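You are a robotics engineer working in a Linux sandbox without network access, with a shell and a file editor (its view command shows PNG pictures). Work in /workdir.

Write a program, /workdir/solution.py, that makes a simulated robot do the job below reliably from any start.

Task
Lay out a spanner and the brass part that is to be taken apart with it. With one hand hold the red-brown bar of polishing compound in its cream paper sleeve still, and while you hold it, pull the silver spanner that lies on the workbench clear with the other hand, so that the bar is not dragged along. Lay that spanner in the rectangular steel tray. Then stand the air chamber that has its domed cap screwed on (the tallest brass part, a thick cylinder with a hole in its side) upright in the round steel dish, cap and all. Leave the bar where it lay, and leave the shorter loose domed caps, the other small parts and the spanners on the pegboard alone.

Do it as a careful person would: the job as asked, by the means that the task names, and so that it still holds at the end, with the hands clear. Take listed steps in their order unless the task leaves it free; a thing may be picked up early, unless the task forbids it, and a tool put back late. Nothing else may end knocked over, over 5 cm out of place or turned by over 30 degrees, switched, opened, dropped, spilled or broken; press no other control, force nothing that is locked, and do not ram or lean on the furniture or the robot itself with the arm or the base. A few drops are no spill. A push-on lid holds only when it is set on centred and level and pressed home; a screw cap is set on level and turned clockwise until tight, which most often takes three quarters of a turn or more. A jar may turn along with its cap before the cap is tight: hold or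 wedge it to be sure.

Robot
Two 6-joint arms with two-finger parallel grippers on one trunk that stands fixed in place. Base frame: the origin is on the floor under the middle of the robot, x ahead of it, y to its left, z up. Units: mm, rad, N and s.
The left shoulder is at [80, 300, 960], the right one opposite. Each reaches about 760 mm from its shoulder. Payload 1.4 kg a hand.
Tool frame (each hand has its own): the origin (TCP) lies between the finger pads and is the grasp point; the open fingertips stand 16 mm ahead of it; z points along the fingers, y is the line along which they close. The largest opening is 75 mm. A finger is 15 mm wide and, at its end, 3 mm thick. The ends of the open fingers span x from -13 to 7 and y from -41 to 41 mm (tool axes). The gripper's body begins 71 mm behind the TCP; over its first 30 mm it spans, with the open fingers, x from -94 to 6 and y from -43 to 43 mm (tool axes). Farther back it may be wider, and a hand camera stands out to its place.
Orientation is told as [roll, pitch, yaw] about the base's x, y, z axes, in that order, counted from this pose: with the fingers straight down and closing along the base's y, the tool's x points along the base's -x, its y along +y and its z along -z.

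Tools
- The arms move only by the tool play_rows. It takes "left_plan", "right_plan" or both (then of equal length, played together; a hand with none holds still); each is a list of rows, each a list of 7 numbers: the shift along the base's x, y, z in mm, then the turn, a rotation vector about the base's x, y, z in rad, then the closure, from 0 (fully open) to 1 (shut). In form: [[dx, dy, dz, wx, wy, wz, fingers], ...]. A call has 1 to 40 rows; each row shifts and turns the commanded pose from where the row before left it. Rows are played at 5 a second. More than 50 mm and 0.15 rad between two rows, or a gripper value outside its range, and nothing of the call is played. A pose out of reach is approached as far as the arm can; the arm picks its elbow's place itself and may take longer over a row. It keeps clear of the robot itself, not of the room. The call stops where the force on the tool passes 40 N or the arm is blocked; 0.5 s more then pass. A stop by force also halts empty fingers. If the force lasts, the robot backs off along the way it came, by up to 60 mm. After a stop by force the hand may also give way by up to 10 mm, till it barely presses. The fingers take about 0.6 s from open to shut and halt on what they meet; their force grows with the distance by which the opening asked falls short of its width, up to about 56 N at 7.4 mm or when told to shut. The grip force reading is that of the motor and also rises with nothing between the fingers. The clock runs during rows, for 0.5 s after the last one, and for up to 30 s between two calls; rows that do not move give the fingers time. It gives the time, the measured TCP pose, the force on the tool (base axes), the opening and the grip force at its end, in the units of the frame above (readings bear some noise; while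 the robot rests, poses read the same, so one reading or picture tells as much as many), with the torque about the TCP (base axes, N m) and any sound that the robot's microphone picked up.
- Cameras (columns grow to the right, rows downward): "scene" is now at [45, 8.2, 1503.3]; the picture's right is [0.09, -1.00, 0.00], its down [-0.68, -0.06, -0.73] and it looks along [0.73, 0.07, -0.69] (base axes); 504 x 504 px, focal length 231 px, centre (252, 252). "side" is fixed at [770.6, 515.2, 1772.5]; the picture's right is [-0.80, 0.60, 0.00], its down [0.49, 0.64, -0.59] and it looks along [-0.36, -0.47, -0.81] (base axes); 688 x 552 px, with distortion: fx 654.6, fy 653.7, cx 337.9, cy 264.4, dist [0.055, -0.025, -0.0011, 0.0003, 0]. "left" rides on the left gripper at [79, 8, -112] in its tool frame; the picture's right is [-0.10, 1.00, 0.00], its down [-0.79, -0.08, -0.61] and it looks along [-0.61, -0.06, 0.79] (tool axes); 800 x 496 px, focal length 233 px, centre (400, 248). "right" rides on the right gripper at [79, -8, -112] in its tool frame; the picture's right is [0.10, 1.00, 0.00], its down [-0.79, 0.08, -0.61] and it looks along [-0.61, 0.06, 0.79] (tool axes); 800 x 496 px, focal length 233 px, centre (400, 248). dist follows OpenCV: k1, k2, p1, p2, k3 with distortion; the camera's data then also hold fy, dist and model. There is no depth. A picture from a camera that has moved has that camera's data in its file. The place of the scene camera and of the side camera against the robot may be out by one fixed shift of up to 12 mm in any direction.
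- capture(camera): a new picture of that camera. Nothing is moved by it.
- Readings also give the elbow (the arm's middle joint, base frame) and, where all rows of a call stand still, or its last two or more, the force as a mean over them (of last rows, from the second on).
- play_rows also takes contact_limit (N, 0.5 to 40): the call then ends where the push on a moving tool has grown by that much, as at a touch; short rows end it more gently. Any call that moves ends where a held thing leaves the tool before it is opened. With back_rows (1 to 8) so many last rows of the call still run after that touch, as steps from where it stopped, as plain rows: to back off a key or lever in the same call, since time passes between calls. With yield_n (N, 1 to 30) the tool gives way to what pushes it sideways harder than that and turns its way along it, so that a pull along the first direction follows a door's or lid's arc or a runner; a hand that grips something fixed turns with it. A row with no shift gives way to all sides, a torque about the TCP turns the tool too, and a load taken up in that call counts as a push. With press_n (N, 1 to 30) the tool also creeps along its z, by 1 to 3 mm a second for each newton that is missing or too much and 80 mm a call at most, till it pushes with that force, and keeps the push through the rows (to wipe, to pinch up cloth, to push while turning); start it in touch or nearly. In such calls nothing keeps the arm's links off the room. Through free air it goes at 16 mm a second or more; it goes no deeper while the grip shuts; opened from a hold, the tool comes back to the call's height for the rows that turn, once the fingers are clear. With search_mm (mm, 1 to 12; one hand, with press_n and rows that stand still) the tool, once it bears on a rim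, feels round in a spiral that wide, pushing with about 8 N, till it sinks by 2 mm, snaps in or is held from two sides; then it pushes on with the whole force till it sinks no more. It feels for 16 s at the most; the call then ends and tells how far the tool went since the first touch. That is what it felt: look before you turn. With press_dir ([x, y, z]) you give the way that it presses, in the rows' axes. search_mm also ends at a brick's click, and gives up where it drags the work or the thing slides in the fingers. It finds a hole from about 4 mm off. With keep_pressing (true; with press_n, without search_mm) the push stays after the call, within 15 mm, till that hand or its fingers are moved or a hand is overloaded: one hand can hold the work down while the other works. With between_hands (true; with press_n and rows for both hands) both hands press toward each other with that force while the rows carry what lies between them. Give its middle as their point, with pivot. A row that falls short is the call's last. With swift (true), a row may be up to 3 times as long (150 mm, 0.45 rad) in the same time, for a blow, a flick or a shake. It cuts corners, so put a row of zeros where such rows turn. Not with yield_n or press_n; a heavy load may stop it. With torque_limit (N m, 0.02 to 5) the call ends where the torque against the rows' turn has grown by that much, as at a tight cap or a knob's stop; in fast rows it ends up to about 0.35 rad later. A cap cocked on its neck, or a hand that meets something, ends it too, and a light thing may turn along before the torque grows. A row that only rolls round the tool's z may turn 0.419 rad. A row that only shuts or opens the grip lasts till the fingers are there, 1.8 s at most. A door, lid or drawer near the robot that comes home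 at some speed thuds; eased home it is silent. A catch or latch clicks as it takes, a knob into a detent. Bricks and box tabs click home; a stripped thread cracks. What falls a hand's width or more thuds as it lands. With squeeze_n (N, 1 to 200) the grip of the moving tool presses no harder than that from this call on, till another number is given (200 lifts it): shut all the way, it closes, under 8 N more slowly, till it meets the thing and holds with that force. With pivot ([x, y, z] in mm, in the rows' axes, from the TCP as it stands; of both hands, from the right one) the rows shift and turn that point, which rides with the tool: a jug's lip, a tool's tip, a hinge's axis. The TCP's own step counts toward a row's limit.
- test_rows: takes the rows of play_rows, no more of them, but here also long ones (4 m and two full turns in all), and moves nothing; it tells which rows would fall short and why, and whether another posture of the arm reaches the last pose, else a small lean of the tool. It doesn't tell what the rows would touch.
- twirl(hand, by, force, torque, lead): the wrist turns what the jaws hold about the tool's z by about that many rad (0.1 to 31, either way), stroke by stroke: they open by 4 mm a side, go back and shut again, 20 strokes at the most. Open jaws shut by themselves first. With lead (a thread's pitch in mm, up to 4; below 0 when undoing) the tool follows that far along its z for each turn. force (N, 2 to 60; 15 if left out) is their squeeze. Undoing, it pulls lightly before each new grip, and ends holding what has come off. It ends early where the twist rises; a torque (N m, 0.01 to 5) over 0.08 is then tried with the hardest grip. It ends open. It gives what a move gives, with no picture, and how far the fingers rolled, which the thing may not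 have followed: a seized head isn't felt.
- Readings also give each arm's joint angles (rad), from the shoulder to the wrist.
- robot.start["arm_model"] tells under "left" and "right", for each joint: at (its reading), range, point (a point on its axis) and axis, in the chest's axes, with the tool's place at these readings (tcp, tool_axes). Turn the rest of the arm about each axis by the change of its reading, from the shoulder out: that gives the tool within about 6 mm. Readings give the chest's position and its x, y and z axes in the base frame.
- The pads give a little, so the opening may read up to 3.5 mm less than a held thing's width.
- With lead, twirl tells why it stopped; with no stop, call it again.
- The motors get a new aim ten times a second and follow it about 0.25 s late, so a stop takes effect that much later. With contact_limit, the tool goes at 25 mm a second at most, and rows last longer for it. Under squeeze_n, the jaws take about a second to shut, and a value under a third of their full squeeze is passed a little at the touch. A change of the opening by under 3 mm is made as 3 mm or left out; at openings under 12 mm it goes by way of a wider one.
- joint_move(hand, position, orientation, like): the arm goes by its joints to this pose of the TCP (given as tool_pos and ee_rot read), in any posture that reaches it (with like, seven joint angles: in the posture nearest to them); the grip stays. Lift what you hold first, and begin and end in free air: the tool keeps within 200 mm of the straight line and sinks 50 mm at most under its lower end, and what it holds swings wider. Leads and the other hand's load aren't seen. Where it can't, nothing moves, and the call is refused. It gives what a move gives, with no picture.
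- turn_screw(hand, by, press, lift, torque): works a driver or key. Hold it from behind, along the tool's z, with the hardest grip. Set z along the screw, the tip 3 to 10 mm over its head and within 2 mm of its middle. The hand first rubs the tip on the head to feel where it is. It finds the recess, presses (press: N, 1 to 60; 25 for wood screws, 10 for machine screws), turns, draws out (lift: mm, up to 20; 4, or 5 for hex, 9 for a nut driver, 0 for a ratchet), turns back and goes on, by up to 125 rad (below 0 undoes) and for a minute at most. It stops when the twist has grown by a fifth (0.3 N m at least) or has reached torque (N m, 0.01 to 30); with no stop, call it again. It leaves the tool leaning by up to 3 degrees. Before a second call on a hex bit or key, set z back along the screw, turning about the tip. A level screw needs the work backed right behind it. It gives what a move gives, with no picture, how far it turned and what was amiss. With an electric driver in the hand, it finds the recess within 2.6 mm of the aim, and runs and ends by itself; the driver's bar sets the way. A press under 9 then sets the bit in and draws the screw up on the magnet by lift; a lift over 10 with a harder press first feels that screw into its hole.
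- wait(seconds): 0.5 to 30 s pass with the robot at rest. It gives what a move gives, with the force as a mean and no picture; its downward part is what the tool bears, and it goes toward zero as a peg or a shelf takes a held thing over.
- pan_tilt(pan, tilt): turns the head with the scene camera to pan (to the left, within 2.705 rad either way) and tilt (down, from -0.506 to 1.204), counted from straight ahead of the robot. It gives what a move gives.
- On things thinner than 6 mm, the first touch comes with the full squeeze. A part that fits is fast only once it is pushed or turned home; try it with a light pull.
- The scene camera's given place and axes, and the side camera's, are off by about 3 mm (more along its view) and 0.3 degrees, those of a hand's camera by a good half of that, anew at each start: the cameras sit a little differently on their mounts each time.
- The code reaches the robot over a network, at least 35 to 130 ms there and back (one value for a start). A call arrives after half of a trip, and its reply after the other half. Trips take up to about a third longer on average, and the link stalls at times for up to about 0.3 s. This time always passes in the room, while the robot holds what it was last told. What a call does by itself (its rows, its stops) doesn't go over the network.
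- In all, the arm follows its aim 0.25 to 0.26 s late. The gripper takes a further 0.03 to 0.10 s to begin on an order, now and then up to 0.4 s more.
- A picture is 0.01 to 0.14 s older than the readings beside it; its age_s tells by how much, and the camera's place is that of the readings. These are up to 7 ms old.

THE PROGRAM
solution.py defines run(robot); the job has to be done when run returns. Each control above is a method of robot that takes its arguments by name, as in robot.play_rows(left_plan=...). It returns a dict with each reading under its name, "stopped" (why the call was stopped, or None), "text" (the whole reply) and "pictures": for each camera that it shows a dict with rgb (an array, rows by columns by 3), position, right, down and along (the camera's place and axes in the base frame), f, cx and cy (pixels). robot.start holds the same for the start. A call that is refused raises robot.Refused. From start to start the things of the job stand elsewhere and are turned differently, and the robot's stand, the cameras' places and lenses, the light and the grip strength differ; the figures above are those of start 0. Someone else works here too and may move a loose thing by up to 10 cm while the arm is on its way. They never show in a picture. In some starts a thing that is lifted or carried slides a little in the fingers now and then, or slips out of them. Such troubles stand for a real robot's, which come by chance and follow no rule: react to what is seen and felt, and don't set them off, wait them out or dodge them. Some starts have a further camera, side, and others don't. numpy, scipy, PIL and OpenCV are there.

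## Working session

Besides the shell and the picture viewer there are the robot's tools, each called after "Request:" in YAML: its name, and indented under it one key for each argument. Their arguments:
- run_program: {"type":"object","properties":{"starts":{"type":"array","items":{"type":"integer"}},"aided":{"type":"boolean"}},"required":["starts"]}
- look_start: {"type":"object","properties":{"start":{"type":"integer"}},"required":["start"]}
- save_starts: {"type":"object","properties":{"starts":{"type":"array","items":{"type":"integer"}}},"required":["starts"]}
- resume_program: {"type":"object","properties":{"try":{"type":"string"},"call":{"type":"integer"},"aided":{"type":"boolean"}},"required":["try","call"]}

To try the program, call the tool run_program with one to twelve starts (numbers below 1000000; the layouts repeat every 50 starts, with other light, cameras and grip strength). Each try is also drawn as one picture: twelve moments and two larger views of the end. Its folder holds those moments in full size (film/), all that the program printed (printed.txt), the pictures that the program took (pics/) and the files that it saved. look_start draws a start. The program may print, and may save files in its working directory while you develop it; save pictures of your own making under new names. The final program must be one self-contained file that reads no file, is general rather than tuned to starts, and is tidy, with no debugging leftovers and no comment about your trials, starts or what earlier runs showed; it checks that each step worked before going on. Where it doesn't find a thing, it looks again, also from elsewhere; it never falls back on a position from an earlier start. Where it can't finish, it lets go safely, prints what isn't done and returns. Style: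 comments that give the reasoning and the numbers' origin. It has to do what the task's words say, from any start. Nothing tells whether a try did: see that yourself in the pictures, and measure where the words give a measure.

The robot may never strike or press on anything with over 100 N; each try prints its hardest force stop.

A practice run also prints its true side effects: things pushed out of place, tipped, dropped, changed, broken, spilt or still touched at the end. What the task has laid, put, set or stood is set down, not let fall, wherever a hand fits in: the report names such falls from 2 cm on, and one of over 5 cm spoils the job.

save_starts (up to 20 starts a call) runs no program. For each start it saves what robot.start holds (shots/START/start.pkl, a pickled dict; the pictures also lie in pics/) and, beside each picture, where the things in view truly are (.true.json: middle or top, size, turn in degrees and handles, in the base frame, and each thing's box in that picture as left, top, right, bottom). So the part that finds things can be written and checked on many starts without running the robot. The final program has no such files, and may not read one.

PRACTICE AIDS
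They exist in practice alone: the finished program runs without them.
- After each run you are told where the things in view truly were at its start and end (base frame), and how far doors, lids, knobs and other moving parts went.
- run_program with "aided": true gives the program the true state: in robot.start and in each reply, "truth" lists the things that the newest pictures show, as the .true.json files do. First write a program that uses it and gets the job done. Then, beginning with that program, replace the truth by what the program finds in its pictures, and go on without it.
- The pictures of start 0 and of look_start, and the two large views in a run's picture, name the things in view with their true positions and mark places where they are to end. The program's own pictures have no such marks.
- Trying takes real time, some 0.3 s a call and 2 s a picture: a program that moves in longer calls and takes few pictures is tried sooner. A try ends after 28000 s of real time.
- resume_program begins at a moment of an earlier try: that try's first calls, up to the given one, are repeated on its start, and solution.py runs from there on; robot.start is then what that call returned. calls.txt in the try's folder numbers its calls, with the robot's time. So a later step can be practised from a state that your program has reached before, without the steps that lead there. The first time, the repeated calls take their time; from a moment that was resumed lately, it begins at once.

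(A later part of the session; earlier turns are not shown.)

```bash
cd /workdir && cat src/c_shapes.py src/d_arm.py
```

```text
# ---------------------------------------------------------------- the things' shapes
# Sizes were measured in close-up pictures. Each thing's frame has its origin under its middle,
# on the surface that it rests on, and x along its length.

def line(start, end, spacing):
    count = max(2, int(np.linalg.norm(np.subtract(end, start)) / spacing) + 1)
    return np.linspace(start, end, count)


def arc(x, y, radius, start, end, z, spacing):
    count = max(3, int(np.radians(abs(end - start)) * radius / spacing) + 1)
    angle = np.radians(np.linspace(start, end, count))
    return np.column_stack([x + radius * np.cos(angle), y + radius * np.sin(angle), 0 * angle + z])


def rectangle(half_x, half_y, corner, z, spacing):
    """A rectangle with round corners, counter-clockwise."""
    bends = [arc(sx * (half_x - corner), sy * (half_y - corner), corner, a, a + 90, z, spacing)
             for sx, sy, a in ((1, 1, 0), (-1, 1, 90), (-1, -1, 180), (1, -1, 270))]
    sides = [line(bends[i - 1][-1], bends[i][0], spacing)[:-1] for i in range(4)]
    return np.concatenate([part for pair in zip(sides, bends) for part in pair])


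def lattice(xs, ys, zs):
    return np.column_stack(combinations(xs, ys, zs)).astype(float)


# Colours as ranges of (brightness, red over green, green over blue), in natural logs, less
# those of the bare bench nearby. They span what the head and hand cameras show of each.
GROUND = ((-0.6, -0.05, -0.2), (0.15, 0.05, 0.1))
CREAM = ((0.35, -0.08, -0.15), (1.4, 0.1, 0.15))
RED_BROWN = ((-0.6, 0.15, -0.1), (0.5, 0.8, 0.25))
STEEL = ((0.25, -0.15, -0.3), (1.6, 0.1, 0.03))
DULL_STEEL = ((-0.2, -0.15, -0.45), (1.4, 0.1, -0.03))
BRASS = ((-1.1, 0.08, 0.1), (0.0, 0.4, 0.55))
COLOUR_SLACK = np.array([0.15, 0.05, 0.08])


class Shape:
    """What a thing looks like, and the room that it takes.

    edges    polylines that show in a picture
    feet     counter-clockwise polylines that show only on the side that faces the camera
    patches  pairs of points and the colour to be seen there
    solid    points that fill the thing, for keeping clear of it
    period   the turn about z after which it looks the same; 0 for a round thing
    """

    def __init__(self, edges, patches, solid, period, feet=()):
        lines = list(edges) + list(feet)
        self.points = np.concatenate([(c[1:] + c[:-1]) / 2 for c in lines])
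        self.tangents = unit(np.concatenate([np.diff(c, axis=0) for c in lines]))
        self.is_foot = np.arange(len(self.points)) >= sum(len(c) - 1 for c in edges)
        self.patches, self.solid, self.period = patches, solid, period

    def facing(self, poses, eye):
        """The poses in which the edges and patches are drawn for this eye."""
        return poses

    def contour(self, poses, eye, every):
        """Points on the edges at these poses, their directions, and which of them show."""
        turned = np.swapaxes(axes(poses), -1, -2)
        points, tangents = apply(poses, self.points[::every]), self.tangents[::every] @ turned
        outward = np.cross(self.tangents[::every], UP) @ turned
        return points, tangents, ~self.is_foot[::every] | (dot(outward, eye - points) > 0)


class TurnedShape(Shape):
    """A domed part turned about its z. It is drawn for an eye on its -x side and follows the
    eye round; the dome's outline also tips to stay square to the line of sight."""

    def __init__(self, edges, patches, solid, dome_height, dome_radius):
        self.dome_centre = dome_height * UP
        dome = arc(0, 0, dome_radius, -90, 90, 0, 3)[:, ::-1] + self.dome_centre
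        super().__init__(edges + [dome], patches, solid, 0)
        self.on_dome = np.arange(len(self.points)) > len(self.points) - len(dome)

    def facing(self, poses, eye):
        axis = poses[:, :3, 2]
        side = unit(np.cross(axis, place(poses) - eye))
        return pose(place(poses), np.stack([np.cross(side, axis), side, axis], 2))

    def contour(self, poses, eye, every):
        poses = self.facing(poses, eye)
        points, tangents, shown = super().contour(poses, eye, every)
        centre = apply(poses, self.dome_centre[None])
        sight, side = unit(centre[:, 0] - eye), poses[:, :3, 1]
        tipped = np.stack([sight, side, np.cross(sight, side)], 1)
        dome = self.on_dome[::every]
        points[:, dome] = centre + (self.points[::every][dome] - self.dome_centre) @ tipped
        tangents[:, dome] = self.tangents[::every][dome] @ tipped
        return points, tangents, shown


def spanner_shape():
    # 174 long: a ring of 21 at -x, a shaft 13.5 wide whose middle is 4 above the bench, and a
    # head of 30 whose 13 jaw is set at 15 degrees.
    shaft = [np.concatenate([line((-66, s * 7.3, 4), (-30, s * 6.8, 4), 3)[:-1],
                             line((-30, s * 6.8, 4), (40, s * 7.0, 4), 3)[:-1],
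                             line((40, s * 7.0, 4), (62, s * 9.0, 4), 3)]) for s in (1, -1)]
    ring = [arc(-76.5, 0, 10.5, 45, 315, 5, 2), arc(-76.5, 0, 6.8, 0, 360, 7, 2)]
    jaw = [line((-3, s * 6.6, 5), (12, s * 6.6, 5), 2) for s in (1, -1)]
    cheeks = [arc(0, 0, 15, s * 35, s * 135, 4.5, 2) for s in (1, -1)]
    head = [apply(pose((74.5, 0, 0), about(UP, np.radians(15))), c) for c in jaw + cheeks]
    edges = shaft + ring + head
    along = np.linspace(-55, 55, 8)
    patches = [(lattice(along, [0], [5]), STEEL), (lattice(along, [-19, 19], [2]), GROUND)]
    return Shape(edges, patches, np.concatenate(edges)[::2], 2 * np.pi)


def bar_shape():
    # 120 x 36 x 26; the sleeve ends 36 short of the +x end.
    return Shape([rectangle(60, 18, 1.5, 25.5, 3), line((24, -18, 26), (24, 18, 26), 3)],
                 [(lattice([-52, -30, -8, 15], [-11, 0, 11], [26]), CREAM),
                  (lattice([33, 50], [-9, 0, 9], [26]), RED_BROWN)],
                 lattice(np.linspace(-60, 60, 21), np.linspace(-18, 18, 7), [2, 10, 18, 26]),
                 2 * np.pi, feet=[rectangle(60, 18, 1.5, 0.5, 6)])


def tray_shape():
    # 170 x 115 x 22 over the rim.
    return Shape([rectangle(84.5, 57, 13, 21.5, 4)],
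                 [(lattice([-50, -17, 17, 50], [-25, 0, 25], [12]), STEEL)],
                 np.concatenate([rectangle(84, 56.5, 13, z, 4) for z in (2, 12, 22)]), np.pi)


def dish_shape():
    # 150 across and 42 high.
    return Shape([arc(0, 0, 74.5, 0, 360, 41.5, 4)],
                 [(lattice([-35, 0, 35], [-35, 0, 35], [42]), DULL_STEEL),
                  (arc(0, 0, 95, 0, 360, 30, 40), GROUND)],
                 np.concatenate([arc(0, 0, 74, 0, 360, z, 4) for z in (2, 16, 29, 42)]), 0)


def chamber_shape():
    # A body of 30 x 42, and on it a cap 27 across with a knurled band; 87 high in all.
    flanks = [line((0, s * r0, z0), (0, s * r1, z1), 2.5) for s in (1, -1)
              for r0, z0, r1, z1 in ((14.6, 0, 14.6, 42), (13.8, 42, 12.8, 74))]
    bands = [arc(0, 0, r, 100, 260, z, 3) for r, z in ((15, 0.5), (14.5, 41.5), (14, 53))]
    solid = np.concatenate([arc(0, 0, 15 if z < 80 else 7, 0, 360, z, 6)
                            for z in np.linspace(0, 87, 12)])
    patches = [(lattice([0], [-6, 6], [0, 12, 24, 36]), BRASS),
               (lattice([0], [-5, 5], [48, 58, 68]), BRASS),
               (lattice([0], [-26, 26], [0, 15, 30, 45]), GROUND)]
    return TurnedShape(flanks + bands, patches, solid, 74, 12.8)


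SHAPES = {"bar": bar_shape(), "spanner": spanner_shape(), "tray": tray_shape(),
          "dish": dish_shape(), "chamber": chamber_shape()}


# ---------------------------------------------------------------- finding things

def likeness(shape, views, poses, slack):
    """How well the views' edges follow the shape's at each pose: 0 by chance, near 1 at best.

    Edges count up to about slack mm away. What no view shows counts as chance.
    """
    every = max(1, int(slack))
    total, shown, full = np.zeros(len(poses)), np.zeros(len(poses)), np.ones(len(poses))
    for view in views:
        eye = place(view.camera)
        distance = np.linalg.norm(place(poses).mean(0) - eye)
        field = view.edges(0.4 * slack * view.focal / distance)
        for first in range(0, len(poses), 4000):
            part = slice(first, first + 4000)
            points, tangents, facing = shape.contour(poses[part], eye, every)
            uv = view.project(points)
            du, dv = np.moveaxis(view.project(points + tangents) - uv, -1, 0)
            found = sample(field, uv)
            agree = (found[..., 0] * (dv * dv - du * du) - found[..., 1] * 2 * du * dv)
            total[part] += dot(agree / (du * du + dv * dv + 1e-9), facing)
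            shown[part] += dot(found[..., 2], facing)
            full[part] = facing.sum(1)
    return total / np.maximum(shown, 0.6 * full * len(views))


def patch_fit(view, poses, points, colours):
    """How many of the points show a colour in the given range, and how many are in view."""
    uv = view.project(apply(poses, points))
    ground = sample(view.ground, BenchMap.cell_of(place(poses)))
    colour = sample(view.colour, uv) - ground[:, None]
    excess = (colour - np.clip(colour, *colours)) / COLOUR_SLACK
    free = sample(view.free, uv)
    return dot(np.exp(-np.minimum(dot(excess, excess), 20)), free), free.sum(1)


def colour_fit(shape, views, poses):
    """From 0 to 1: how well the shape's patches have their colours at each pose."""
    fit = 1.0
    for patch in shape.patches:
        right, shown = np.sum([patch_fit(view, shape.facing(poses, place(view.camera)), *patch)
                               for view in views], 0)
        fit = fit * right / (shown + 1e-3)
    return fit ** (1 / len(shape.patches))


def varied(start, steps, pivot):
    """Poses from rows of a shift and a turn about the pivot, a point in the thing's frame."""
    return moved(start @ pose(pivot), steps[:, :3], steps[:, 3:]) @ pose(-pivot)


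def polish(shape, views, start, shifts, spins, slacks=(4, 2, 1, 0.5, 0.25), pivot=np.zeros(3)):
    """Climb to the best pose near start, along the given directions and about the given axes."""
    # A turn of 1/60 rad moves a thing's outline by about 1 mm.
    moves = np.array([[*s, 0, 0, 0] for s in shifts] + [[0, 0, 0, *(s / 60)] for s in spins])
    pattern = np.transpose(combinations(*[(0, -1, 1)] * len(moves))) @ moves
    best = start
    for slack in slacks:
        for _ in range(8):
            tries = varied(best, pattern * slack * 0.7, pivot)
            scores = likeness(shape, views, tries, slack)
            best = tries[scores.argmax()]
            if scores.argmax() == 0:
                break
    return best, scores.max()


def search(shape, views, middle, reach):
    """The likeliest pose, and its score, of a thing that rests as it does in middle.

    The first view proposes places within reach (in x and y) of middle, by colours and then by
    edges; all views together judge them.
    """
    step, view = 5.0, views[0]
    x, y = combinations(*[np.arange(-r, r + 1, step) for r in reach])
    places = moved(middle, np.column_stack([x, y, 0 * x]))
    # Where bare bench shows at the thing's core, no turn of it needs trying.
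    core = shape.solid.mean(0)[None] + lattice([-3, 3], [-3, 3], [0])
    bare, shown = patch_fit(view, places, core, GROUND)
    places = places[(bare < 0.9 * shown) | (np.hypot(x, y) < 2 * step)]
    # Turns of 0.13 rad move the ends of the longest things by no more than a step.
    poses = np.concatenate([moved(places, spin=yaw * UP)
                            for yaw in np.arange(0, max(shape.period, 0.1), 0.13)])
    tint = np.concatenate([colour_fit(shape, [view], part)
                           for part in np.array_split(poses, len(poses) // 5000 + 1)])
    shortlist = np.argsort(-tint)[:10000]
    poses = poses[shortlist]
    scores = likeness(shape, [view], poses, step) * tint[shortlist]
    found = []
    for _ in range(5):
        start = poses[scores.argmax()]
        scores[np.linalg.norm(place(poses) - place(start), axis=1) < 15] = -1
        # Either end may be the one in front: the ends differ only in small details.
        for spin in (0, np.pi) if shape.period > np.pi else (0,):
            best, edges = polish(shape, views, moved(start, spin=spin * UP), (EX, EY),
                                 [UP] if shape.period else [])
            found.append((best, edges * colour_fit(shape, views, best[None])[0]))
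    return sorted(found, key=lambda f: -f[1])


# ---------------------------------------------------------------- the arms

DOWN = np.diag([-1.0, 1.0, -1.0])   # the tool's axes with the fingers straight down
WIDEST, EMPTY = 75.0, 7.0           # the fingers' opening at most, and with nothing between them
CORNERS = 0.8 * lattice((-1, 1), (-1, 1), (-1, 1))  # stand in for a unit sphere's outline


def leaning(yaw, pitch, tilt=0):
    """Tool axes, from degrees: the fingers point down, are pitched toward the heading yaw, and
    the line along which they close is tilted out of level."""
    angles = np.stack(np.broadcast_arrays(yaw, tilt, -np.asarray(pitch)), -1)
    return Rotation.from_euler("ZXY", angles, degrees=True).as_matrix() @ DOWN


def beads(start, end, count, radius):
    """A row of spheres as (x, y, z, radius)."""
    centres = np.moveaxis(np.linspace(start, end, count), 0, -2)
    return np.concatenate([centres, np.full(centres.shape[:-1] + (1,), radius)], -1)


def carried(T, spheres):
    centres = apply(T, spheres[:, :3])
    return np.concatenate([centres, np.broadcast_to(spheres[:, 3:], centres.shape[:-1] + (1,))], -1)


def hand_parts(opening):
    """The two fingers, the gripper's body and the camera as spheres in the tool frame.

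    A finger is a triangular plate that widens from x = -13..7 at its tip to -94..7 at its root.
    """
    rows = ((13, -10, 2, 3), (3, -19, 3, 4), (-8, -28, 3, 5), (-20, -39, 3, 6),
            (-33, -62, 4, 9), (-48, -81, 4, 13))
    fingers = [np.concatenate([beads((back, s * (opening / 2 + r), z),
                                     (7 - r, s * (opening / 2 + r), z), count, r)
                               for z, back, count, r in rows]) for s in (1, -1)]
    body = [beads((-76, y, -78), (-12, y, -78), 3, 21) for y in (-28, 0, 28)]
    motor = beads((-44, 0, -105), (-44, 0, -170), 3, 34)
    camera = [beads((5, 0, -113), (60, 0, -113), 4, 11), beads((88, -7, -113), (88, 7, -113), 2, 19)]
    return fingers + [np.concatenate(body + [motor]), np.concatenate(camera)]


class Arm:
    """One arm: its geometry, how far its readings are off, and its plain moves."""

    # Lengths and joint ranges as in robot.start["arm_model"]. The angles are counted as turn of
    # the shoulder, lean of the upper arm, elbow, and the wrist's pitch, swing and roll.
    UPPER, FORE, CRANK, WRIST = 264.0, np.hypot(245, 60), np.arctan2(60, 245), 74.0
    WRIST_TO_TCP = np.array([44.0, 0, 166.2])
    # The elbow keeps a bend of 0.25 rad, which leaves 4 mm of reach to make up for its sag.
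    LOWEST = np.array([-2.5, -1.536, CRANK + 0.25, -1.536, -1.536, -2.059])
    HIGHEST = np.array([2.5, 2.059, 3.054, 1.536, 1.536, 2.059])

    def __init__(self, robot, hand):
        self.robot, self.hand, self.side = robot, hand, HANDS[hand]
        self.base = np.array([60, 300 * self.side, 960.0])
        self.shift, self.spin = np.zeros((2, 3))    # from the pose as read to the true one
        self.closure = 0.0
        self.load = None        # the name of what is carried
        self.seat = None        # its pose in the tool frame
        self.note(robot.start)

    def note(self, reply):
        lean = Rotation.from_euler("xyz", reply[self.hand + "_ee_rot"]).as_matrix()
        self.read = pose(reply[self.hand + "_tool_pos"], lean @ DOWN)
        self.opening = reply[self.hand + "_opening"]

    def heading(self, tcp):
        offset = place(tcp) - self.base
        return about(UP, np.arctan2(offset[..., 1], offset[..., 0]))

    def corrected(self, tcp, sign=1):
        """The true pose for one as read, or with sign -1 the other way round. The error in
        angle stays much the same when it is turned along with the shoulder."""
        return moved(tcp, sign * self.shift, self.heading(tcp) @ (sign * self.spin))

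    @property
    def tcp(self):
        return self.corrected(self.read)

    def is_truly_at(self, tcp):
        self.shift, spin = np.split(step_to(self.read, tcp), 2)
        self.spin = spin @ self.heading(self.read)

    def joints(self, tcp):
        """The joint angles for true poses. Out of reach, the elbow comes out straight."""
        read = self.corrected(tcp, -1)
        x, z = read[..., :3, 0], read[..., :3, 2]
        wrist = place(read) - axes(read) @ self.WRIST_TO_TCP - self.base
        yaw = np.arctan2(wrist[..., 1], wrist[..., 0])
        ahead = about(UP, yaw)[..., 0]
        swing = np.arcsin(np.clip(dot(z, np.cross(UP, ahead)), -1, 1))
        pitch = np.arctan2(dot(z, ahead), z[..., 2]) % (2 * np.pi)
        out = dot(wrist, ahead) - 20 - self.WRIST * np.sin(pitch)
        high = wrist[..., 2] - self.WRIST * np.cos(pitch)
        bend = np.arccos(np.clip((out ** 2 + high ** 2 - self.UPPER ** 2 - self.FORE ** 2)
                                 / (2 * self.UPPER * self.FORE), -1, 1))
        lean = np.arctan2(out, high) - np.arctan2(self.FORE * np.sin(bend),
                                                  self.UPPER + self.FORE * np.cos(bend))
        unrolled = np.cos(pitch)[..., None] * ahead - np.sin(pitch)[..., None] * UP
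        roll = np.arctan2(dot(np.cross(unrolled, x), z), dot(unrolled, x))
        elbow = bend + self.CRANK
        return np.stack([yaw, lean, elbow, pitch - lean - elbow, swing, roll], -1)

    def leeway(self, joints):
        """How far the nearest joint is from its limit."""
        return np.minimum(joints - self.LOWEST, self.HIGHEST - joints).min(-1)

    def posture(self, joints):
        """The true tool poses at these joint angles, and the links as rows of spheres."""
        yaw, lean, elbow, bow, swing, roll = np.moveaxis(joints, -1, 0)
        ahead, pitch = about(UP, yaw)[..., 0], lean + elbow + bow

        def ray(angle):
            return np.sin(angle)[..., None] * ahead + np.cos(angle)[..., None] * UP

        at_shoulder = self.base + 20 * ahead
        at_elbow = at_shoulder + self.UPPER * ray(lean)
        at_bow = at_elbow + self.FORE * ray(lean + elbow - self.CRANK)
        at_wrist = at_bow + self.WRIST * ray(pitch)
        z = np.cos(swing)[..., None] * ray(pitch) + np.sin(swing)[..., None] * np.cross(UP, ahead)
        unrolled = ray(pitch + np.pi / 2)
        x = np.cos(roll)[..., None] * unrolled + np.sin(roll)[..., None] * np.cross(z, unrolled)
        tool = np.stack([x, np.cross(z, x), z], -1)
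        # The links' radii include 8 mm for their places being known less well than the hand's.
        links = [beads(at_shoulder, at_elbow, 5, 48), beads(at_elbow, at_bow, 6, 45),
                 beads(at_wrist, at_wrist - 45 * unrolled, 2, 40)]
        return self.corrected(pose(at_wrist + tool @ self.WRIST_TO_TCP, tool)), links

    def spheres(self, joints, opening):
        tcp, links = self.posture(joints)
        return np.concatenate([carried(tcp, np.concatenate(hand_parts(opening)))] + links, -2)

    def play(self, steps, **options):
        """Play rows of six numbers with the present closure."""
        rows = [[*map(float, step), self.closure] for step in steps]
        for first in range(0, len(rows), 40):
            reply = self.robot.play_rows(**{self.hand + "_plan": rows[first:first + 40]}, **options)
            self.note(reply)
            if self.load and self.opening < EMPTY:
                raise Setback(f"the {self.load} has slipped out")
            if reply["stopped"]:
                raise Setback(reply["stopped"])

    def follow(self, path, pace, pause=0):
        """Follow true poses at up to pace mm a row. The rows start from the pose as read, so the
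        lead that the command has over the soft joints is kept."""
        path = np.concatenate([self.read[None], self.corrected(path, -1)])
        shift, spin = apart(path[:-1], path[1:])
        progress = np.r_[0, np.cumsum(np.maximum(shift / pace, spin / min(0.13, pace / 200)))]
        path = path[np.searchsorted(progress, np.linspace(0, progress[-1], int(progress[-1]) + 2))]
        self.play(np.pad(step_to(path[:-1], path[1:]), ((0, pause), (0, 0))))

    def line_to(self, goal, pace=15):
        """A straight move, and a row's rest in which the joints creep to their place."""
        self.follow(between(self.tcp, goal, np.linspace(0, 1, 200)), pace, pause=1)

    def distance(self, goal, way):
        return dot(place(self.tcp) - place(goal), way)

    def withdraw(self, way, distance):
        """Friction swallows up to 20 mm when the arm turns back, so the rest is asked for again."""
        start = self.tcp
        for _ in range(4):
            if self.distance(start, way) < distance - 6:
                self.line_to(moved(start, distance * way), 12)

    def align(self, goal, way, tolerance):
        """Bring the hand onto the line that leads from the goal along way."""
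        for _ in range(6):
            aim = moved(goal, self.distance(goal, way) * way)
            shift, spin = apart(self.tcp, aim)
            if shift < tolerance and spin < tolerance / 80:
                break
            self.line_to(between(self.tcp, aim, 0.8))

    def descend(self, goal, way, until):
        """Come down the line that leads from the goal along way, until that far before the goal
        or until something bears the hand. Returns the distance left.

        The force reading jumps with the joints' friction, so a touch is told by the hand falling
        behind its command instead; the arm gives by about 1 mm for 0.4 N. All steps go the same
        way, and friction takes its share only once, at the outset.
        """
        left, behind, under_way = self.distance(goal, way), 0, False
        while left > until + 1.5 and behind < (30 if not under_way else 7 if left < 6 else 16):
            step = min(np.clip(left / 2, 5, 20), left - until)
            self.line_to(moved(goal, (left - step) * way), 10)
            made = left - self.distance(goal, way)
            left, behind = left - made, max(behind + step - made, 0)
            if made > step / 2 and not under_way:
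                behind, under_way = 0, True
        return left

    def set_fingers(self, opening, squeeze=200):
        """Rows that stand still give the fingers the second that they need."""
        self.closure = float(np.clip(1 - opening / WIDEST, 0, 1))
        self.play(np.zeros((6, 6)), squeeze_n=squeeze)
```

```bash
cd /workdir && cat src/e_plan.py src/f_job.py
```

```text
# ---------------------------------------------------------------- choosing grips and paths

# poses    tool poses in the thing's frame        held     the same once the fingers have shut
# costs    how awkward each of them is            width    of the thing between the pads
# opening  of the fingers on their way in         squeeze  in N
# stand_off, lift   the free way that is needed before and after
Grips = namedtuple("Grips", "poses held costs width opening squeeze stand_off lift")


def across(offset, yaw, pitch, tilt, middle, tip_height, opening):
    """Grips on a long thing whose middle is at that height, at offsets along it."""
    tool = leaning(yaw, pitch, tilt)
    poses = pose(np.outer(offset, EX) + middle * UP - tool @ (-3, 0, 12), tool)
    # Each is slid in the fingers' plane until the lowest corner of a fingertip is at its height.
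    lowest = apply(poses, lattice((-13, 7), (-opening / 2, opening / 2), [16]))[..., 2].min(1)
    rise = UP - tool[:, 2:, 1] * tool[:, :, 1]
    return moved(poses, rise * ((tip_height - lowest) / rise[:, 2])[:, None])


def bar_grips():
    # Beyond a tilt of 25 degrees the upper fingertip would land on the bar, not beside it.
    offset, yaw, pitch, tilt = combinations(np.linspace(-48, 48, 5), (0, 180),
                                            np.arange(-30, 51, 10), np.linspace(-24, 24, 9))
    poses = across(offset, yaw, pitch, tilt, 15, 5, 62)
    costs = (offset / 70) ** 2 + (tilt / 12) ** 2 + ((pitch - 15) / 50) ** 2
    return Grips(poses, poses, costs, 36, 62, 14, 65, 0)


def spanner_grips():
    # The fingertips go down to the bench, as the shaft is only 5 thick. Far out, the wrist can't
    # stand square to a spanner that lies crosswise; the shutting fingers then swivel it into line.
    offset, yaw, pitch, tilt, swivel = combinations(
        np.linspace(-45, 45, 7), (0, 180), np.arange(-24, 49, 8), (-6, 0, 6), np.arange(-45, 46, 15))
    costs = (offset / 30) ** 2 + (tilt / 4) ** 2 + ((pitch - 10) / 40) ** 2 + abs(swivel) / 12
    return Grips(across(offset, yaw + swivel, pitch, tilt, 4, 0, 20),
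                 across(offset, yaw, pitch, tilt, 4, 0, 20), costs, 13.5, 48, 40, 55, 45)


def chamber_grips():
    # The body is taken rather than the cap, and deep rather than with the fingertips; shallow
    # grips and steep pitches are there for a chamber that has fallen over.
    height, depth, yaw, pitch = combinations((30, 64), (0, 8), np.arange(0, 360, 15),
                                             np.arange(-90, 101, 10))
    tool = leaning(yaw, pitch)
    poses = pose(np.outer(height, UP) - tool @ (-4, 0, 0) - tool[:, :, 2] * depth[:, None], tool)
    costs = 2 * (height > 42) + depth / 8 + ((pitch - 35) / 30) ** 2
    return Grips(poses, poses, costs, 29, 60, 25, 90, 55)


GRIPS = {"bar": bar_grips(), "spanner": spanner_grips(), "chamber": chamber_grips()}
HOMES = {"spanner": "tray", "chamber": "dish"}
# Where they come to rest, in the frame of their home. The spanner is longer than the tray and
# fits only along a diagonal. The floors are 4 and 14 above the bench.
RESTS = {"spanner": pose(4 * UP, about(UP, np.radians([30, -30, 150, -150]))),
         "chamber": pose(14 * UP, about(UP, np.radians(np.arange(0, 360, 15))))}
RELAY = 6.0     # the cost of setting a thing down on the way to take it anew


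def way_out(tcp):
    """The direction in the fingers' plane that is midway between upward and back along them."""
    y, z = tcp[..., :3, 1], tcp[..., :3, 2]
    return unit(UP - y[..., 2:] * y - z)


def backed_off(tcp, distance):
    return moved(tcp, distance * way_out(tcp))


def specks(name, poses):
    """The named thing at these poses, as spheres of no size."""
    return carried(poses, np.pad(SHAPES[name].solid[::4], ((0, 0), (0, 1))))


def gap_to_points(spheres, tree, horizon=90):
    return (tree.query(spheres[..., :3], distance_upper_bound=horizon)[0] - spheres[..., 3]).min(-1)


def gap_to_spheres(spheres, others):
    gaps = (cdist(spheres[..., :3].reshape(-1, 3), others[:, :3]) - others[:, 3]).min(1)
    return (gaps.reshape(spheres.shape[:-1]) - spheres[..., 3]).min(-1)


def tightness(gap):
    """The cost of passing something by that many mm."""
    return np.where(gap > 2, 4 * np.maximum(1 - gap / 20, 0) ** 2, np.inf)


class Room:
    """Where everything is, and what the arms can do there."""

    def __init__(self, arms):
        self.arms = arms
        self.things = {}
        self.clutter = cKDTree(np.zeros((0, 3)))

    def other(self, arm):
        return next(a for a in self.arms if a is not arm)

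    def solid(self, name):
        return apply(self.things[name], SHAPES[name].solid)

    def gaps(self, spheres, without=None):
        """How far sets of spheres stay from the known things and from the clutter, whose
        outline is drawn some 8 mm too wide."""
        points = [self.solid(name) for name in self.things if name != without]
        return (gap_to_points(spheres, cKDTree(np.concatenate(points))),
                gap_to_points(spheres, self.clutter) + 8)

    def gap_to_arm(self, spheres, arm):
        """Between the two arms both their errors count, which takes another 10 mm."""
        return gap_to_spheres(spheres, arm.spheres(arm.joints(arm.tcp), arm.opening)) - 10

    def strain(self, arm, name, tcps, alone=False, roughly=False):
        """The cost of having the open hand at each pose round the named thing, of coming there
        and of lifting from there; infinite where that can't be done.

        Alone, the other arm is left out; roughly, only the joints' ranges are minded.
        """
        grips = GRIPS[name]
        joints = arm.joints(np.stack([tcps, backed_off(tcps, grips.stand_off),
                                      moved(tcps, grips.lift * UP)]))
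        leeway = arm.leeway(joints).min(0)
        able = leeway > 0.02
        costs = np.where(able, 3 * np.maximum(1 - leeway / 0.3, 0) ** 2, np.inf)
        if roughly or not able.any():
            return costs
        spheres = arm.spheres(joints[:, able], grips.opening)
        gap, to_clutter = self.gaps(spheres, name)
        if not alone:
            gap = np.minimum(gap, self.gap_to_arm(spheres, self.other(arm)))
        # The fingertips may touch the bench; the rest must keep off it.
        height = spheres[..., 2] - spheres[..., 3] - BENCH
        gap = np.minimum(gap, np.where((spheres[..., 3] < 5) & (height > -3), 20, height).min(-1))
        # Clutter may be lower than it seems, so it makes a pose dear but doesn't rule it out.
        costs[able] += tightness(gap.min(0)) + 2 * np.maximum(1 - to_clutter.min(0) / 15, 0) ** 2
        return costs

    def taking(self, arm, name, alone=False):
        """The cost of each grip on the thing as it lies now."""
        grips = GRIPS[name]
        tcps = self.things[name] @ grips.poses
        costs = grips.costs + self.strain(arm, name, tcps, alone)
        swivelled = np.isfinite(costs) & (grips.poses != grips.held).any((1, 2))
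        if swivelled.any():
            after = tcps[swivelled] @ np.linalg.inv(grips.held[swivelled])
            costs[swivelled] += tightness(np.minimum(*self.gaps(specks(name, after), name)) - 5)
        return costs

    def rests(self, name):
        return self.things[HOMES[name]] @ RESTS[name]

    def homing(self, arm, name, held):
        """The cost of putting the thing home with each of these grips."""
        kinds, kind = np.unique(held, axis=0, return_inverse=True)
        return self.strain(arm, name, self.rests(name)[:, None] @ kinds, alone=True).min(0)[kind]

    def waysides(self, name):
        """Free spots on the bench where the thing may be set down to be taken anew, and the cost
        of bringing it home from each."""
        grips = GRIPS[name]
        x, y, yaw = combinations(np.arange(360, 561, 40), np.arange(-360, 361, 45), np.arange(12))
        spots = pose(np.column_stack([x, y, 0 * x + BENCH]), about(UP, yaw * np.pi / 6))
        points = specks(name, spots)
        gap = np.minimum(*self.gaps(points, name))
        spots = spots[(gap > 25) & (np.percentile(points[..., 0], 15, axis=1) > self.front_edge)]
        onward = np.full(len(spots), np.inf)
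        for arm in self.arms:
            homing = grips.costs + self.homing(arm, name, grips.held)
            best = np.argsort(homing)[:12]
            again = self.strain(arm, name, spots[:, None] @ grips.poses[best], alone=True)
            onward = np.minimum(onward, RELAY + (again + homing[best]).min(1))
        return spots[np.isfinite(onward)], onward[np.isfinite(onward)]

    def bringing(self, arm, name, waysides=None, alone=False):
        """The cost of each grip for taking the thing home, if need be by way of a wayside."""
        costs = self.taking(arm, name, alone)
        able = np.isfinite(costs)
        held = GRIPS[name].held[able]
        rest = self.homing(arm, name, held)
        if waysides is not None:
            spots, onward = waysides
            aside = self.strain(arm, name, spots[:, None] @ held, roughly=True) + onward[:, None]
            rest = np.minimum(rest, aside.min(0, initial=np.inf))
        costs[able] += rest
        return costs

    def share_out(self):
        """Which arm is to hold the bar, and the cost of each grip on it given that the other arm
        must then get at the spanner."""
        def room_taken(arm, name, chosen):
            tcps = self.things[name] @ GRIPS[name].poses[chosen]
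            if name == "spanner":
                tcps = np.stack([tcps, backed_off(tcps, GRIPS[name].stand_off)])
            return arm.spheres(arm.joints(tcps), GRIPS[name].opening)

        waysides = self.waysides("spanner")
        best = (np.inf, None, None, None)
        for holder in self.arms:
            puller = self.other(holder)
            holds = self.taking(holder, "bar", alone=True)
            pulls = self.bringing(puller, "spanner", waysides, alone=True)
            able = np.flatnonzero(np.isfinite(pulls))
            pulling = room_taken(puller, "spanner", able)
            for hold in np.argsort(holds):
                hopeful = holds[hold] + pulls[able] < best[0]
                if not hopeful.any():
                    break
                gap = gap_to_spheres(pulling[:, hopeful], room_taken(holder, "bar", hold)).min(0)
                costs = holds[hold] + pulls[able][hopeful] + tightness(gap - 14)
                if costs.min() < best[0]:
                    best = (costs.min(), holder, hold, able[hopeful][costs.argmin()])
        return best

    def pull_path(self, arm):
        """True poses that draw the held spanner up a shallow slope, as far away from the bar as
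        there is room for, 120 mm at most."""
        heading, length = combinations(np.arange(16) * np.pi / 8, (0, 40, 80, 120))
        pulls = about(UP, heading)[..., 0] * length[:, None] + GRIPS["spanner"].lift * UP
        paths = moved(arm.tcp, np.linspace(0, 1, 13)[:, None, None] * pulls)
        joints = arm.joints(paths)
        # At the outset the spanner may lie close to things; it only must not get closer.
        gaps = self.clearance(arm, joints, bench=False)
        lack = np.maximum(np.minimum(gaps[0] - 1, 15) - gaps, 0).max(0)
        lack += 1000 * np.maximum(np.minimum(arm.leeway(joints[0]), 0.1) - arm.leeway(joints), 0).max(0)
        from_bar = gap_to_points(specks("spanner", paths[-1] @ arm.seat), cKDTree(self.solid("bar")), 999)
        from_tray = np.linalg.norm(place(paths[-1]) - place(self.things["tray"]), axis=1)
        return paths[:, np.argmax(from_bar + length - 0.5 * from_tray - 100 * lack)]

    def clearance(self, arm, joints, bench=True):
        """How far the arm and its load stay from everything."""
        spheres = arm.spheres(joints, arm.opening)
        if arm.load:
            load = specks(arm.load, arm.posture(joints)[0] @ arm.seat)
            spheres = np.concatenate([spheres, load], -2)
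        gaps = [*self.gaps(spheres, arm.load), self.gap_to_arm(spheres, self.other(arm))]
        return np.min(gaps + [(spheres[..., 2] - spheres[..., 3]).min(-1) - BENCH] * bench, 0)

    def path(self, arm, goal):
        """True poses from the hand to the goal, or None: straight lines in joint space, by way of
        two postures that are drawn at random, mostly higher and nearer than the ends."""
        ends = arm.joints(np.array([arm.tcp, goal]))
        at_ends = np.minimum(self.clearance(arm, ends), 30) - 2
        random = np.random.default_rng(0)
        best, least = None, np.inf
        for spread in (0, 0.05, 0.1, 0.2, 0.3, 0.45, 0.6):
            swerve = random.normal((0, -1, 0.3, 0.5, 0, 0), 0.7, (40 if spread else 1, 2, 6))
            shares = random.uniform(0, 0.3, swerve.shape[:2] + (1,))
            ways = np.clip(ends + shares * (ends[::-1] - ends) + spread * swerve,
                           np.minimum(arm.LOWEST + 0.03, ends.min(0)),
                           np.maximum(arm.HIGHEST - 0.03, ends.max(0)))
            for first, second in ways:
                corners = np.array([ends[0], first, second, ends[1]])
                # 0.03 rad at a joint moves the hand by 20 mm at most.
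                progress = np.r_[0, np.cumsum(abs(np.diff(corners, axis=0)).max(1) + 1e-6)]
                if 100 * progress[-1] > least:
                    continue
                along = interp1d(progress, corners, axis=0)
                joints = along(np.linspace(0, progress[-1], int(progress[-1] / 0.03) + 2))
                # The hand trails its command by up to 20 mm, so 30 are asked for on the way.
                way = np.linalg.norm(place(arm.posture(joints)[0])[:, None]
                                     - place(np.array([arm.tcp, goal])), axis=2)
                gap = self.clearance(arm, joints)
                lack = (np.minimum((at_ends + 0.15 * way).min(1), 30) - gap).max()
                cost = 100 * progress[-1] + 8 * max(lack, 0)
                if cost < least and gap.min() > min(6, at_ends.min() - 2):
                    best, least, least_lack = along(np.linspace(0, progress[-1], 600)), cost, lack
            if best is not None and least_lack < 2:
                break
        return None if best is None else arm.posture(best)[0]


# ---------------------------------------------------------------- the job

SURE = {"bar": 0.3, "spanner": 0.27, "tray": 0.3, "dish": 0.27, "chamber": 0.13}
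TRIES = 12


class Job:
    def __init__(self, robot):
        self.robot = robot
        self.arms = [Arm(robot, hand) for hand in HANDS]
        self.room = Room(self.arms)
        self.things = self.room.things
        self.bench = None
        self.holder = None          # the arm that is holding the bar
        self.pulled = False         # whether the spanner has been pulled clear

    # ------------------------------------------------------------ seeing

    def hide_arms(self, view, own=None):
        for arm in self.arms:
            parts = [carried(arm.tcp, part) for part in hand_parts(arm.opening)]
            parts = parts[:3] if arm is own else parts + arm.posture(arm.joints(arm.tcp))[1]
            for spheres in parts:
                view.hide((spheres[:, None, :3] + spheres[:, None, 3:] * CORNERS).reshape(-1, 3))

    def hand_view(self, arm, first=False):
        """A picture by the hand's camera, which also shows where the hand and its load are."""
        view = View(self.robot.capture(camera=arm.hand)["pictures"][arm.hand])
        mount = np.linalg.inv(arm.read) @ view.camera
        view.camera = arm.tcp @ mount
        self.hide_arms(view, arm)
        if arm.load:
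            self.measure_seat(arm, view)
            view.hide(apply(arm.tcp @ arm.seat, SHAPES[arm.load].solid))
        for guess in (None,) if first else (np.zeros(6), None):
            fix, match = self.bench.register(view, place(arm.tcp), guess)
            if match > 0.4:
                arm.is_truly_at(moved(arm.tcp, fix[:3], fix[3:]))
            view.camera = arm.tcp @ mount
            if match > 0.4:
                break
        view.match = match
        self.bench.learn_ground(view)
        return view

    def measure_seat(self, arm, view):
        """Between the pads a thing can slide along its length and swing about the closing line."""
        shape, start = SHAPES[arm.load], arm.tcp @ arm.seat
        along, closing = start[:3, 0 if shape.period else 2], arm.tcp[:3, 1]
        pivot = (np.linalg.inv(arm.seat) @ (-3, 0, 12 if shape.period else 0, 1))[:3]
        slide, swing, aside = combinations(np.arange(-16, 17, 2), np.arange(-12, 13) * 0.04, (-2, 0, 2))
        steps = np.hstack([np.outer(slide, along) + np.outer(aside, closing), np.outer(swing, closing)])
        tries = varied(start, steps, pivot)
        start = tries[np.argmax(likeness(shape, [view], tries, 1.5) - 0.002 * abs(slide) - 0.1 * abs(swing))]
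        found, view.seat_score = polish(shape, [view], start, (along, closing),
                                        (closing, np.cross(along, closing)), (1, 0.5, 0.25), pivot)
        arm.seat = np.linalg.inv(arm.tcp) @ found

    def look(self, arm, name):
        """Find the named thing anew, near where it was."""
        view = self.hand_view(arm)
        shape = SHAPES[name]
        found, score = polish(shape, [view], self.things[name], (EX, EY), [UP] if shape.period else [])
        view.tracked = (name, found, score)
        if score < 0.3:
            found, score = search(shape, [view], self.things[name], (130, 130))[0]
        shift, spin = apart(self.things[name], found)
        if SHAPES[name].period == np.pi and spin > np.pi / 2:
            found, spin = moved(found, spin=np.pi * UP), np.pi - spin
        self.things[name] = found

    def survey(self):
        for arm in self.arms:
            # The hands may start as low as the bench top, just before its edge.
            arm.line_to(moved(arm.tcp, (1015 - place(arm.tcp)[2]) * UP), 40)
            self.swing(arm, pose((190, 570 * arm.side, 1040), leaning(65 * arm.side, 12)))
        self.robot.pan_tilt(pan=0, tilt=0.45)
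        views = [View(self.robot.capture(camera="scene")["pictures"]["scene"])]
        self.bench = BenchMap(views[0])
        for arm in self.arms:
            self.swing(arm, self.lookout(arm))
        views += [self.hand_view(arm, first=True) for arm in self.arms]
        for name, shape in SHAPES.items():
            self.things[name], score = search(shape, views, pose((530, 0, BENCH)), (220, 600))[0]
        self.room.clutter = cKDTree(self.bench.clutter(views, map(self.room.solid, SHAPES)))
        self.room.front_edge = np.percentile(self.bench.cells[self.bench.bare][:, 0], 0.5)

    # ------------------------------------------------------------ moving

    @staticmethod
    def lookout(arm):
        return pose((430, 300 * arm.side, 1100), leaning(0, 28))

    @staticmethod
    def swing(arm, goal):
        joints = np.linspace(*arm.joints(np.array([arm.tcp, goal])), 300)
        arm.follow(arm.posture(joints)[0], 40)

    def travel(self, arm, goal):
        path = self.room.path(arm, goal)
        if path is None:
            raise Setback(f"no free way for the {arm.hand} hand")
        arm.follow(path, 22 if arm.load else 32)

    # ------------------------------------------------------------ handling

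    def take(self, arm, name, grip):
        grips = GRIPS[name]

        def target():
            return self.things[name] @ grips.poses[grip]

        arm.set_fingers(grips.opening)
        self.travel(arm, backed_off(target(), grips.stand_off))
        self.look(arm, name)
        way = way_out(target())
        arm.align(target(), way, 6)
        arm.descend(target(), way, 24)
        self.look(arm, name)
        arm.align(target(), way, 3)
        left = arm.descend(target(), way, -12 if name == "spanner" else 0)
        arm.set_fingers(0, grips.squeeze)
        if not grips.width - 5 < arm.opening < grips.width + 8:
            raise Setback(f"the fingers missed the {name}")
        if name != "bar":
            arm.load, arm.seat = name, np.linalg.inv(grips.held[grip])

    def let_go(self, arm, name):
        grips = GRIPS[name]
        arm.load = None
        arm.set_fingers(grips.opening)
        arm.withdraw(way_out(arm.tcp), grips.stand_off)

    def hold_bar(self):
        cost, holder, hold, pull = self.room.share_out()
        if holder is None:
            raise GiveUp("the bar and the spanner can't both be reached")
        self.take(holder, "bar", hold)
        self.holder = holder
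        return self.room.other(holder), pull

    def release_bar(self):
        if self.holder:
            holder, self.holder = self.holder, None
            self.let_go(holder, "bar")
            self.travel(holder, self.lookout(holder))

    def pull_clear(self, arm):
        path = self.room.pull_path(arm)
        arm.line_to(path[-1], 12)
        arm.withdraw(UP, -arm.distance(path[-1], UP))

    def lift(self, arm):
        arm.withdraw(UP, GRIPS[arm.load].lift)

    def put(self, arm):
        name = arm.load
        grips, home = GRIPS[name], HOMES[name]
        costs = self.room.strain(arm, name, self.room.rests(name) @ np.linalg.inv(arm.seat))
        rest = costs.argmin()

        def target():
            return self.room.rests(name)[rest] @ np.linalg.inv(arm.seat)

        self.travel(arm, moved(target(), (grips.lift + 5) * UP))
        self.look(arm, home)
        arm.align(target(), UP, 4)
        arm.descend(target(), UP, grips.lift - 15)
        self.look(arm, home)
        arm.align(target(), UP, 1.5)
        left = arm.descend(target(), UP, -15)
        self.look(arm, home)
        self.things[name] = arm.tcp @ arm.seat
        self.let_go(arm, name)


def run(robot):
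    job = Job(robot)
    job.survey()
    arm, grip = job.hold_bar()
    job.take(arm, "spanner", grip)
    job.pull_clear(arm)
    job.hand_view(arm)
    job.put(arm)
    job.hand_view(arm)
    job.travel(arm, job.lookout(arm))
    job.release_bar()
    arm = job.arms[0]
    job.take(arm, "chamber", job.room.bringing(arm, "chamber").argmin())
    job.lift(arm)
    job.put(arm)
    job.hand_view(arm)
    job.travel(arm, job.lookout(arm))
    job.hand_view(arm)
```

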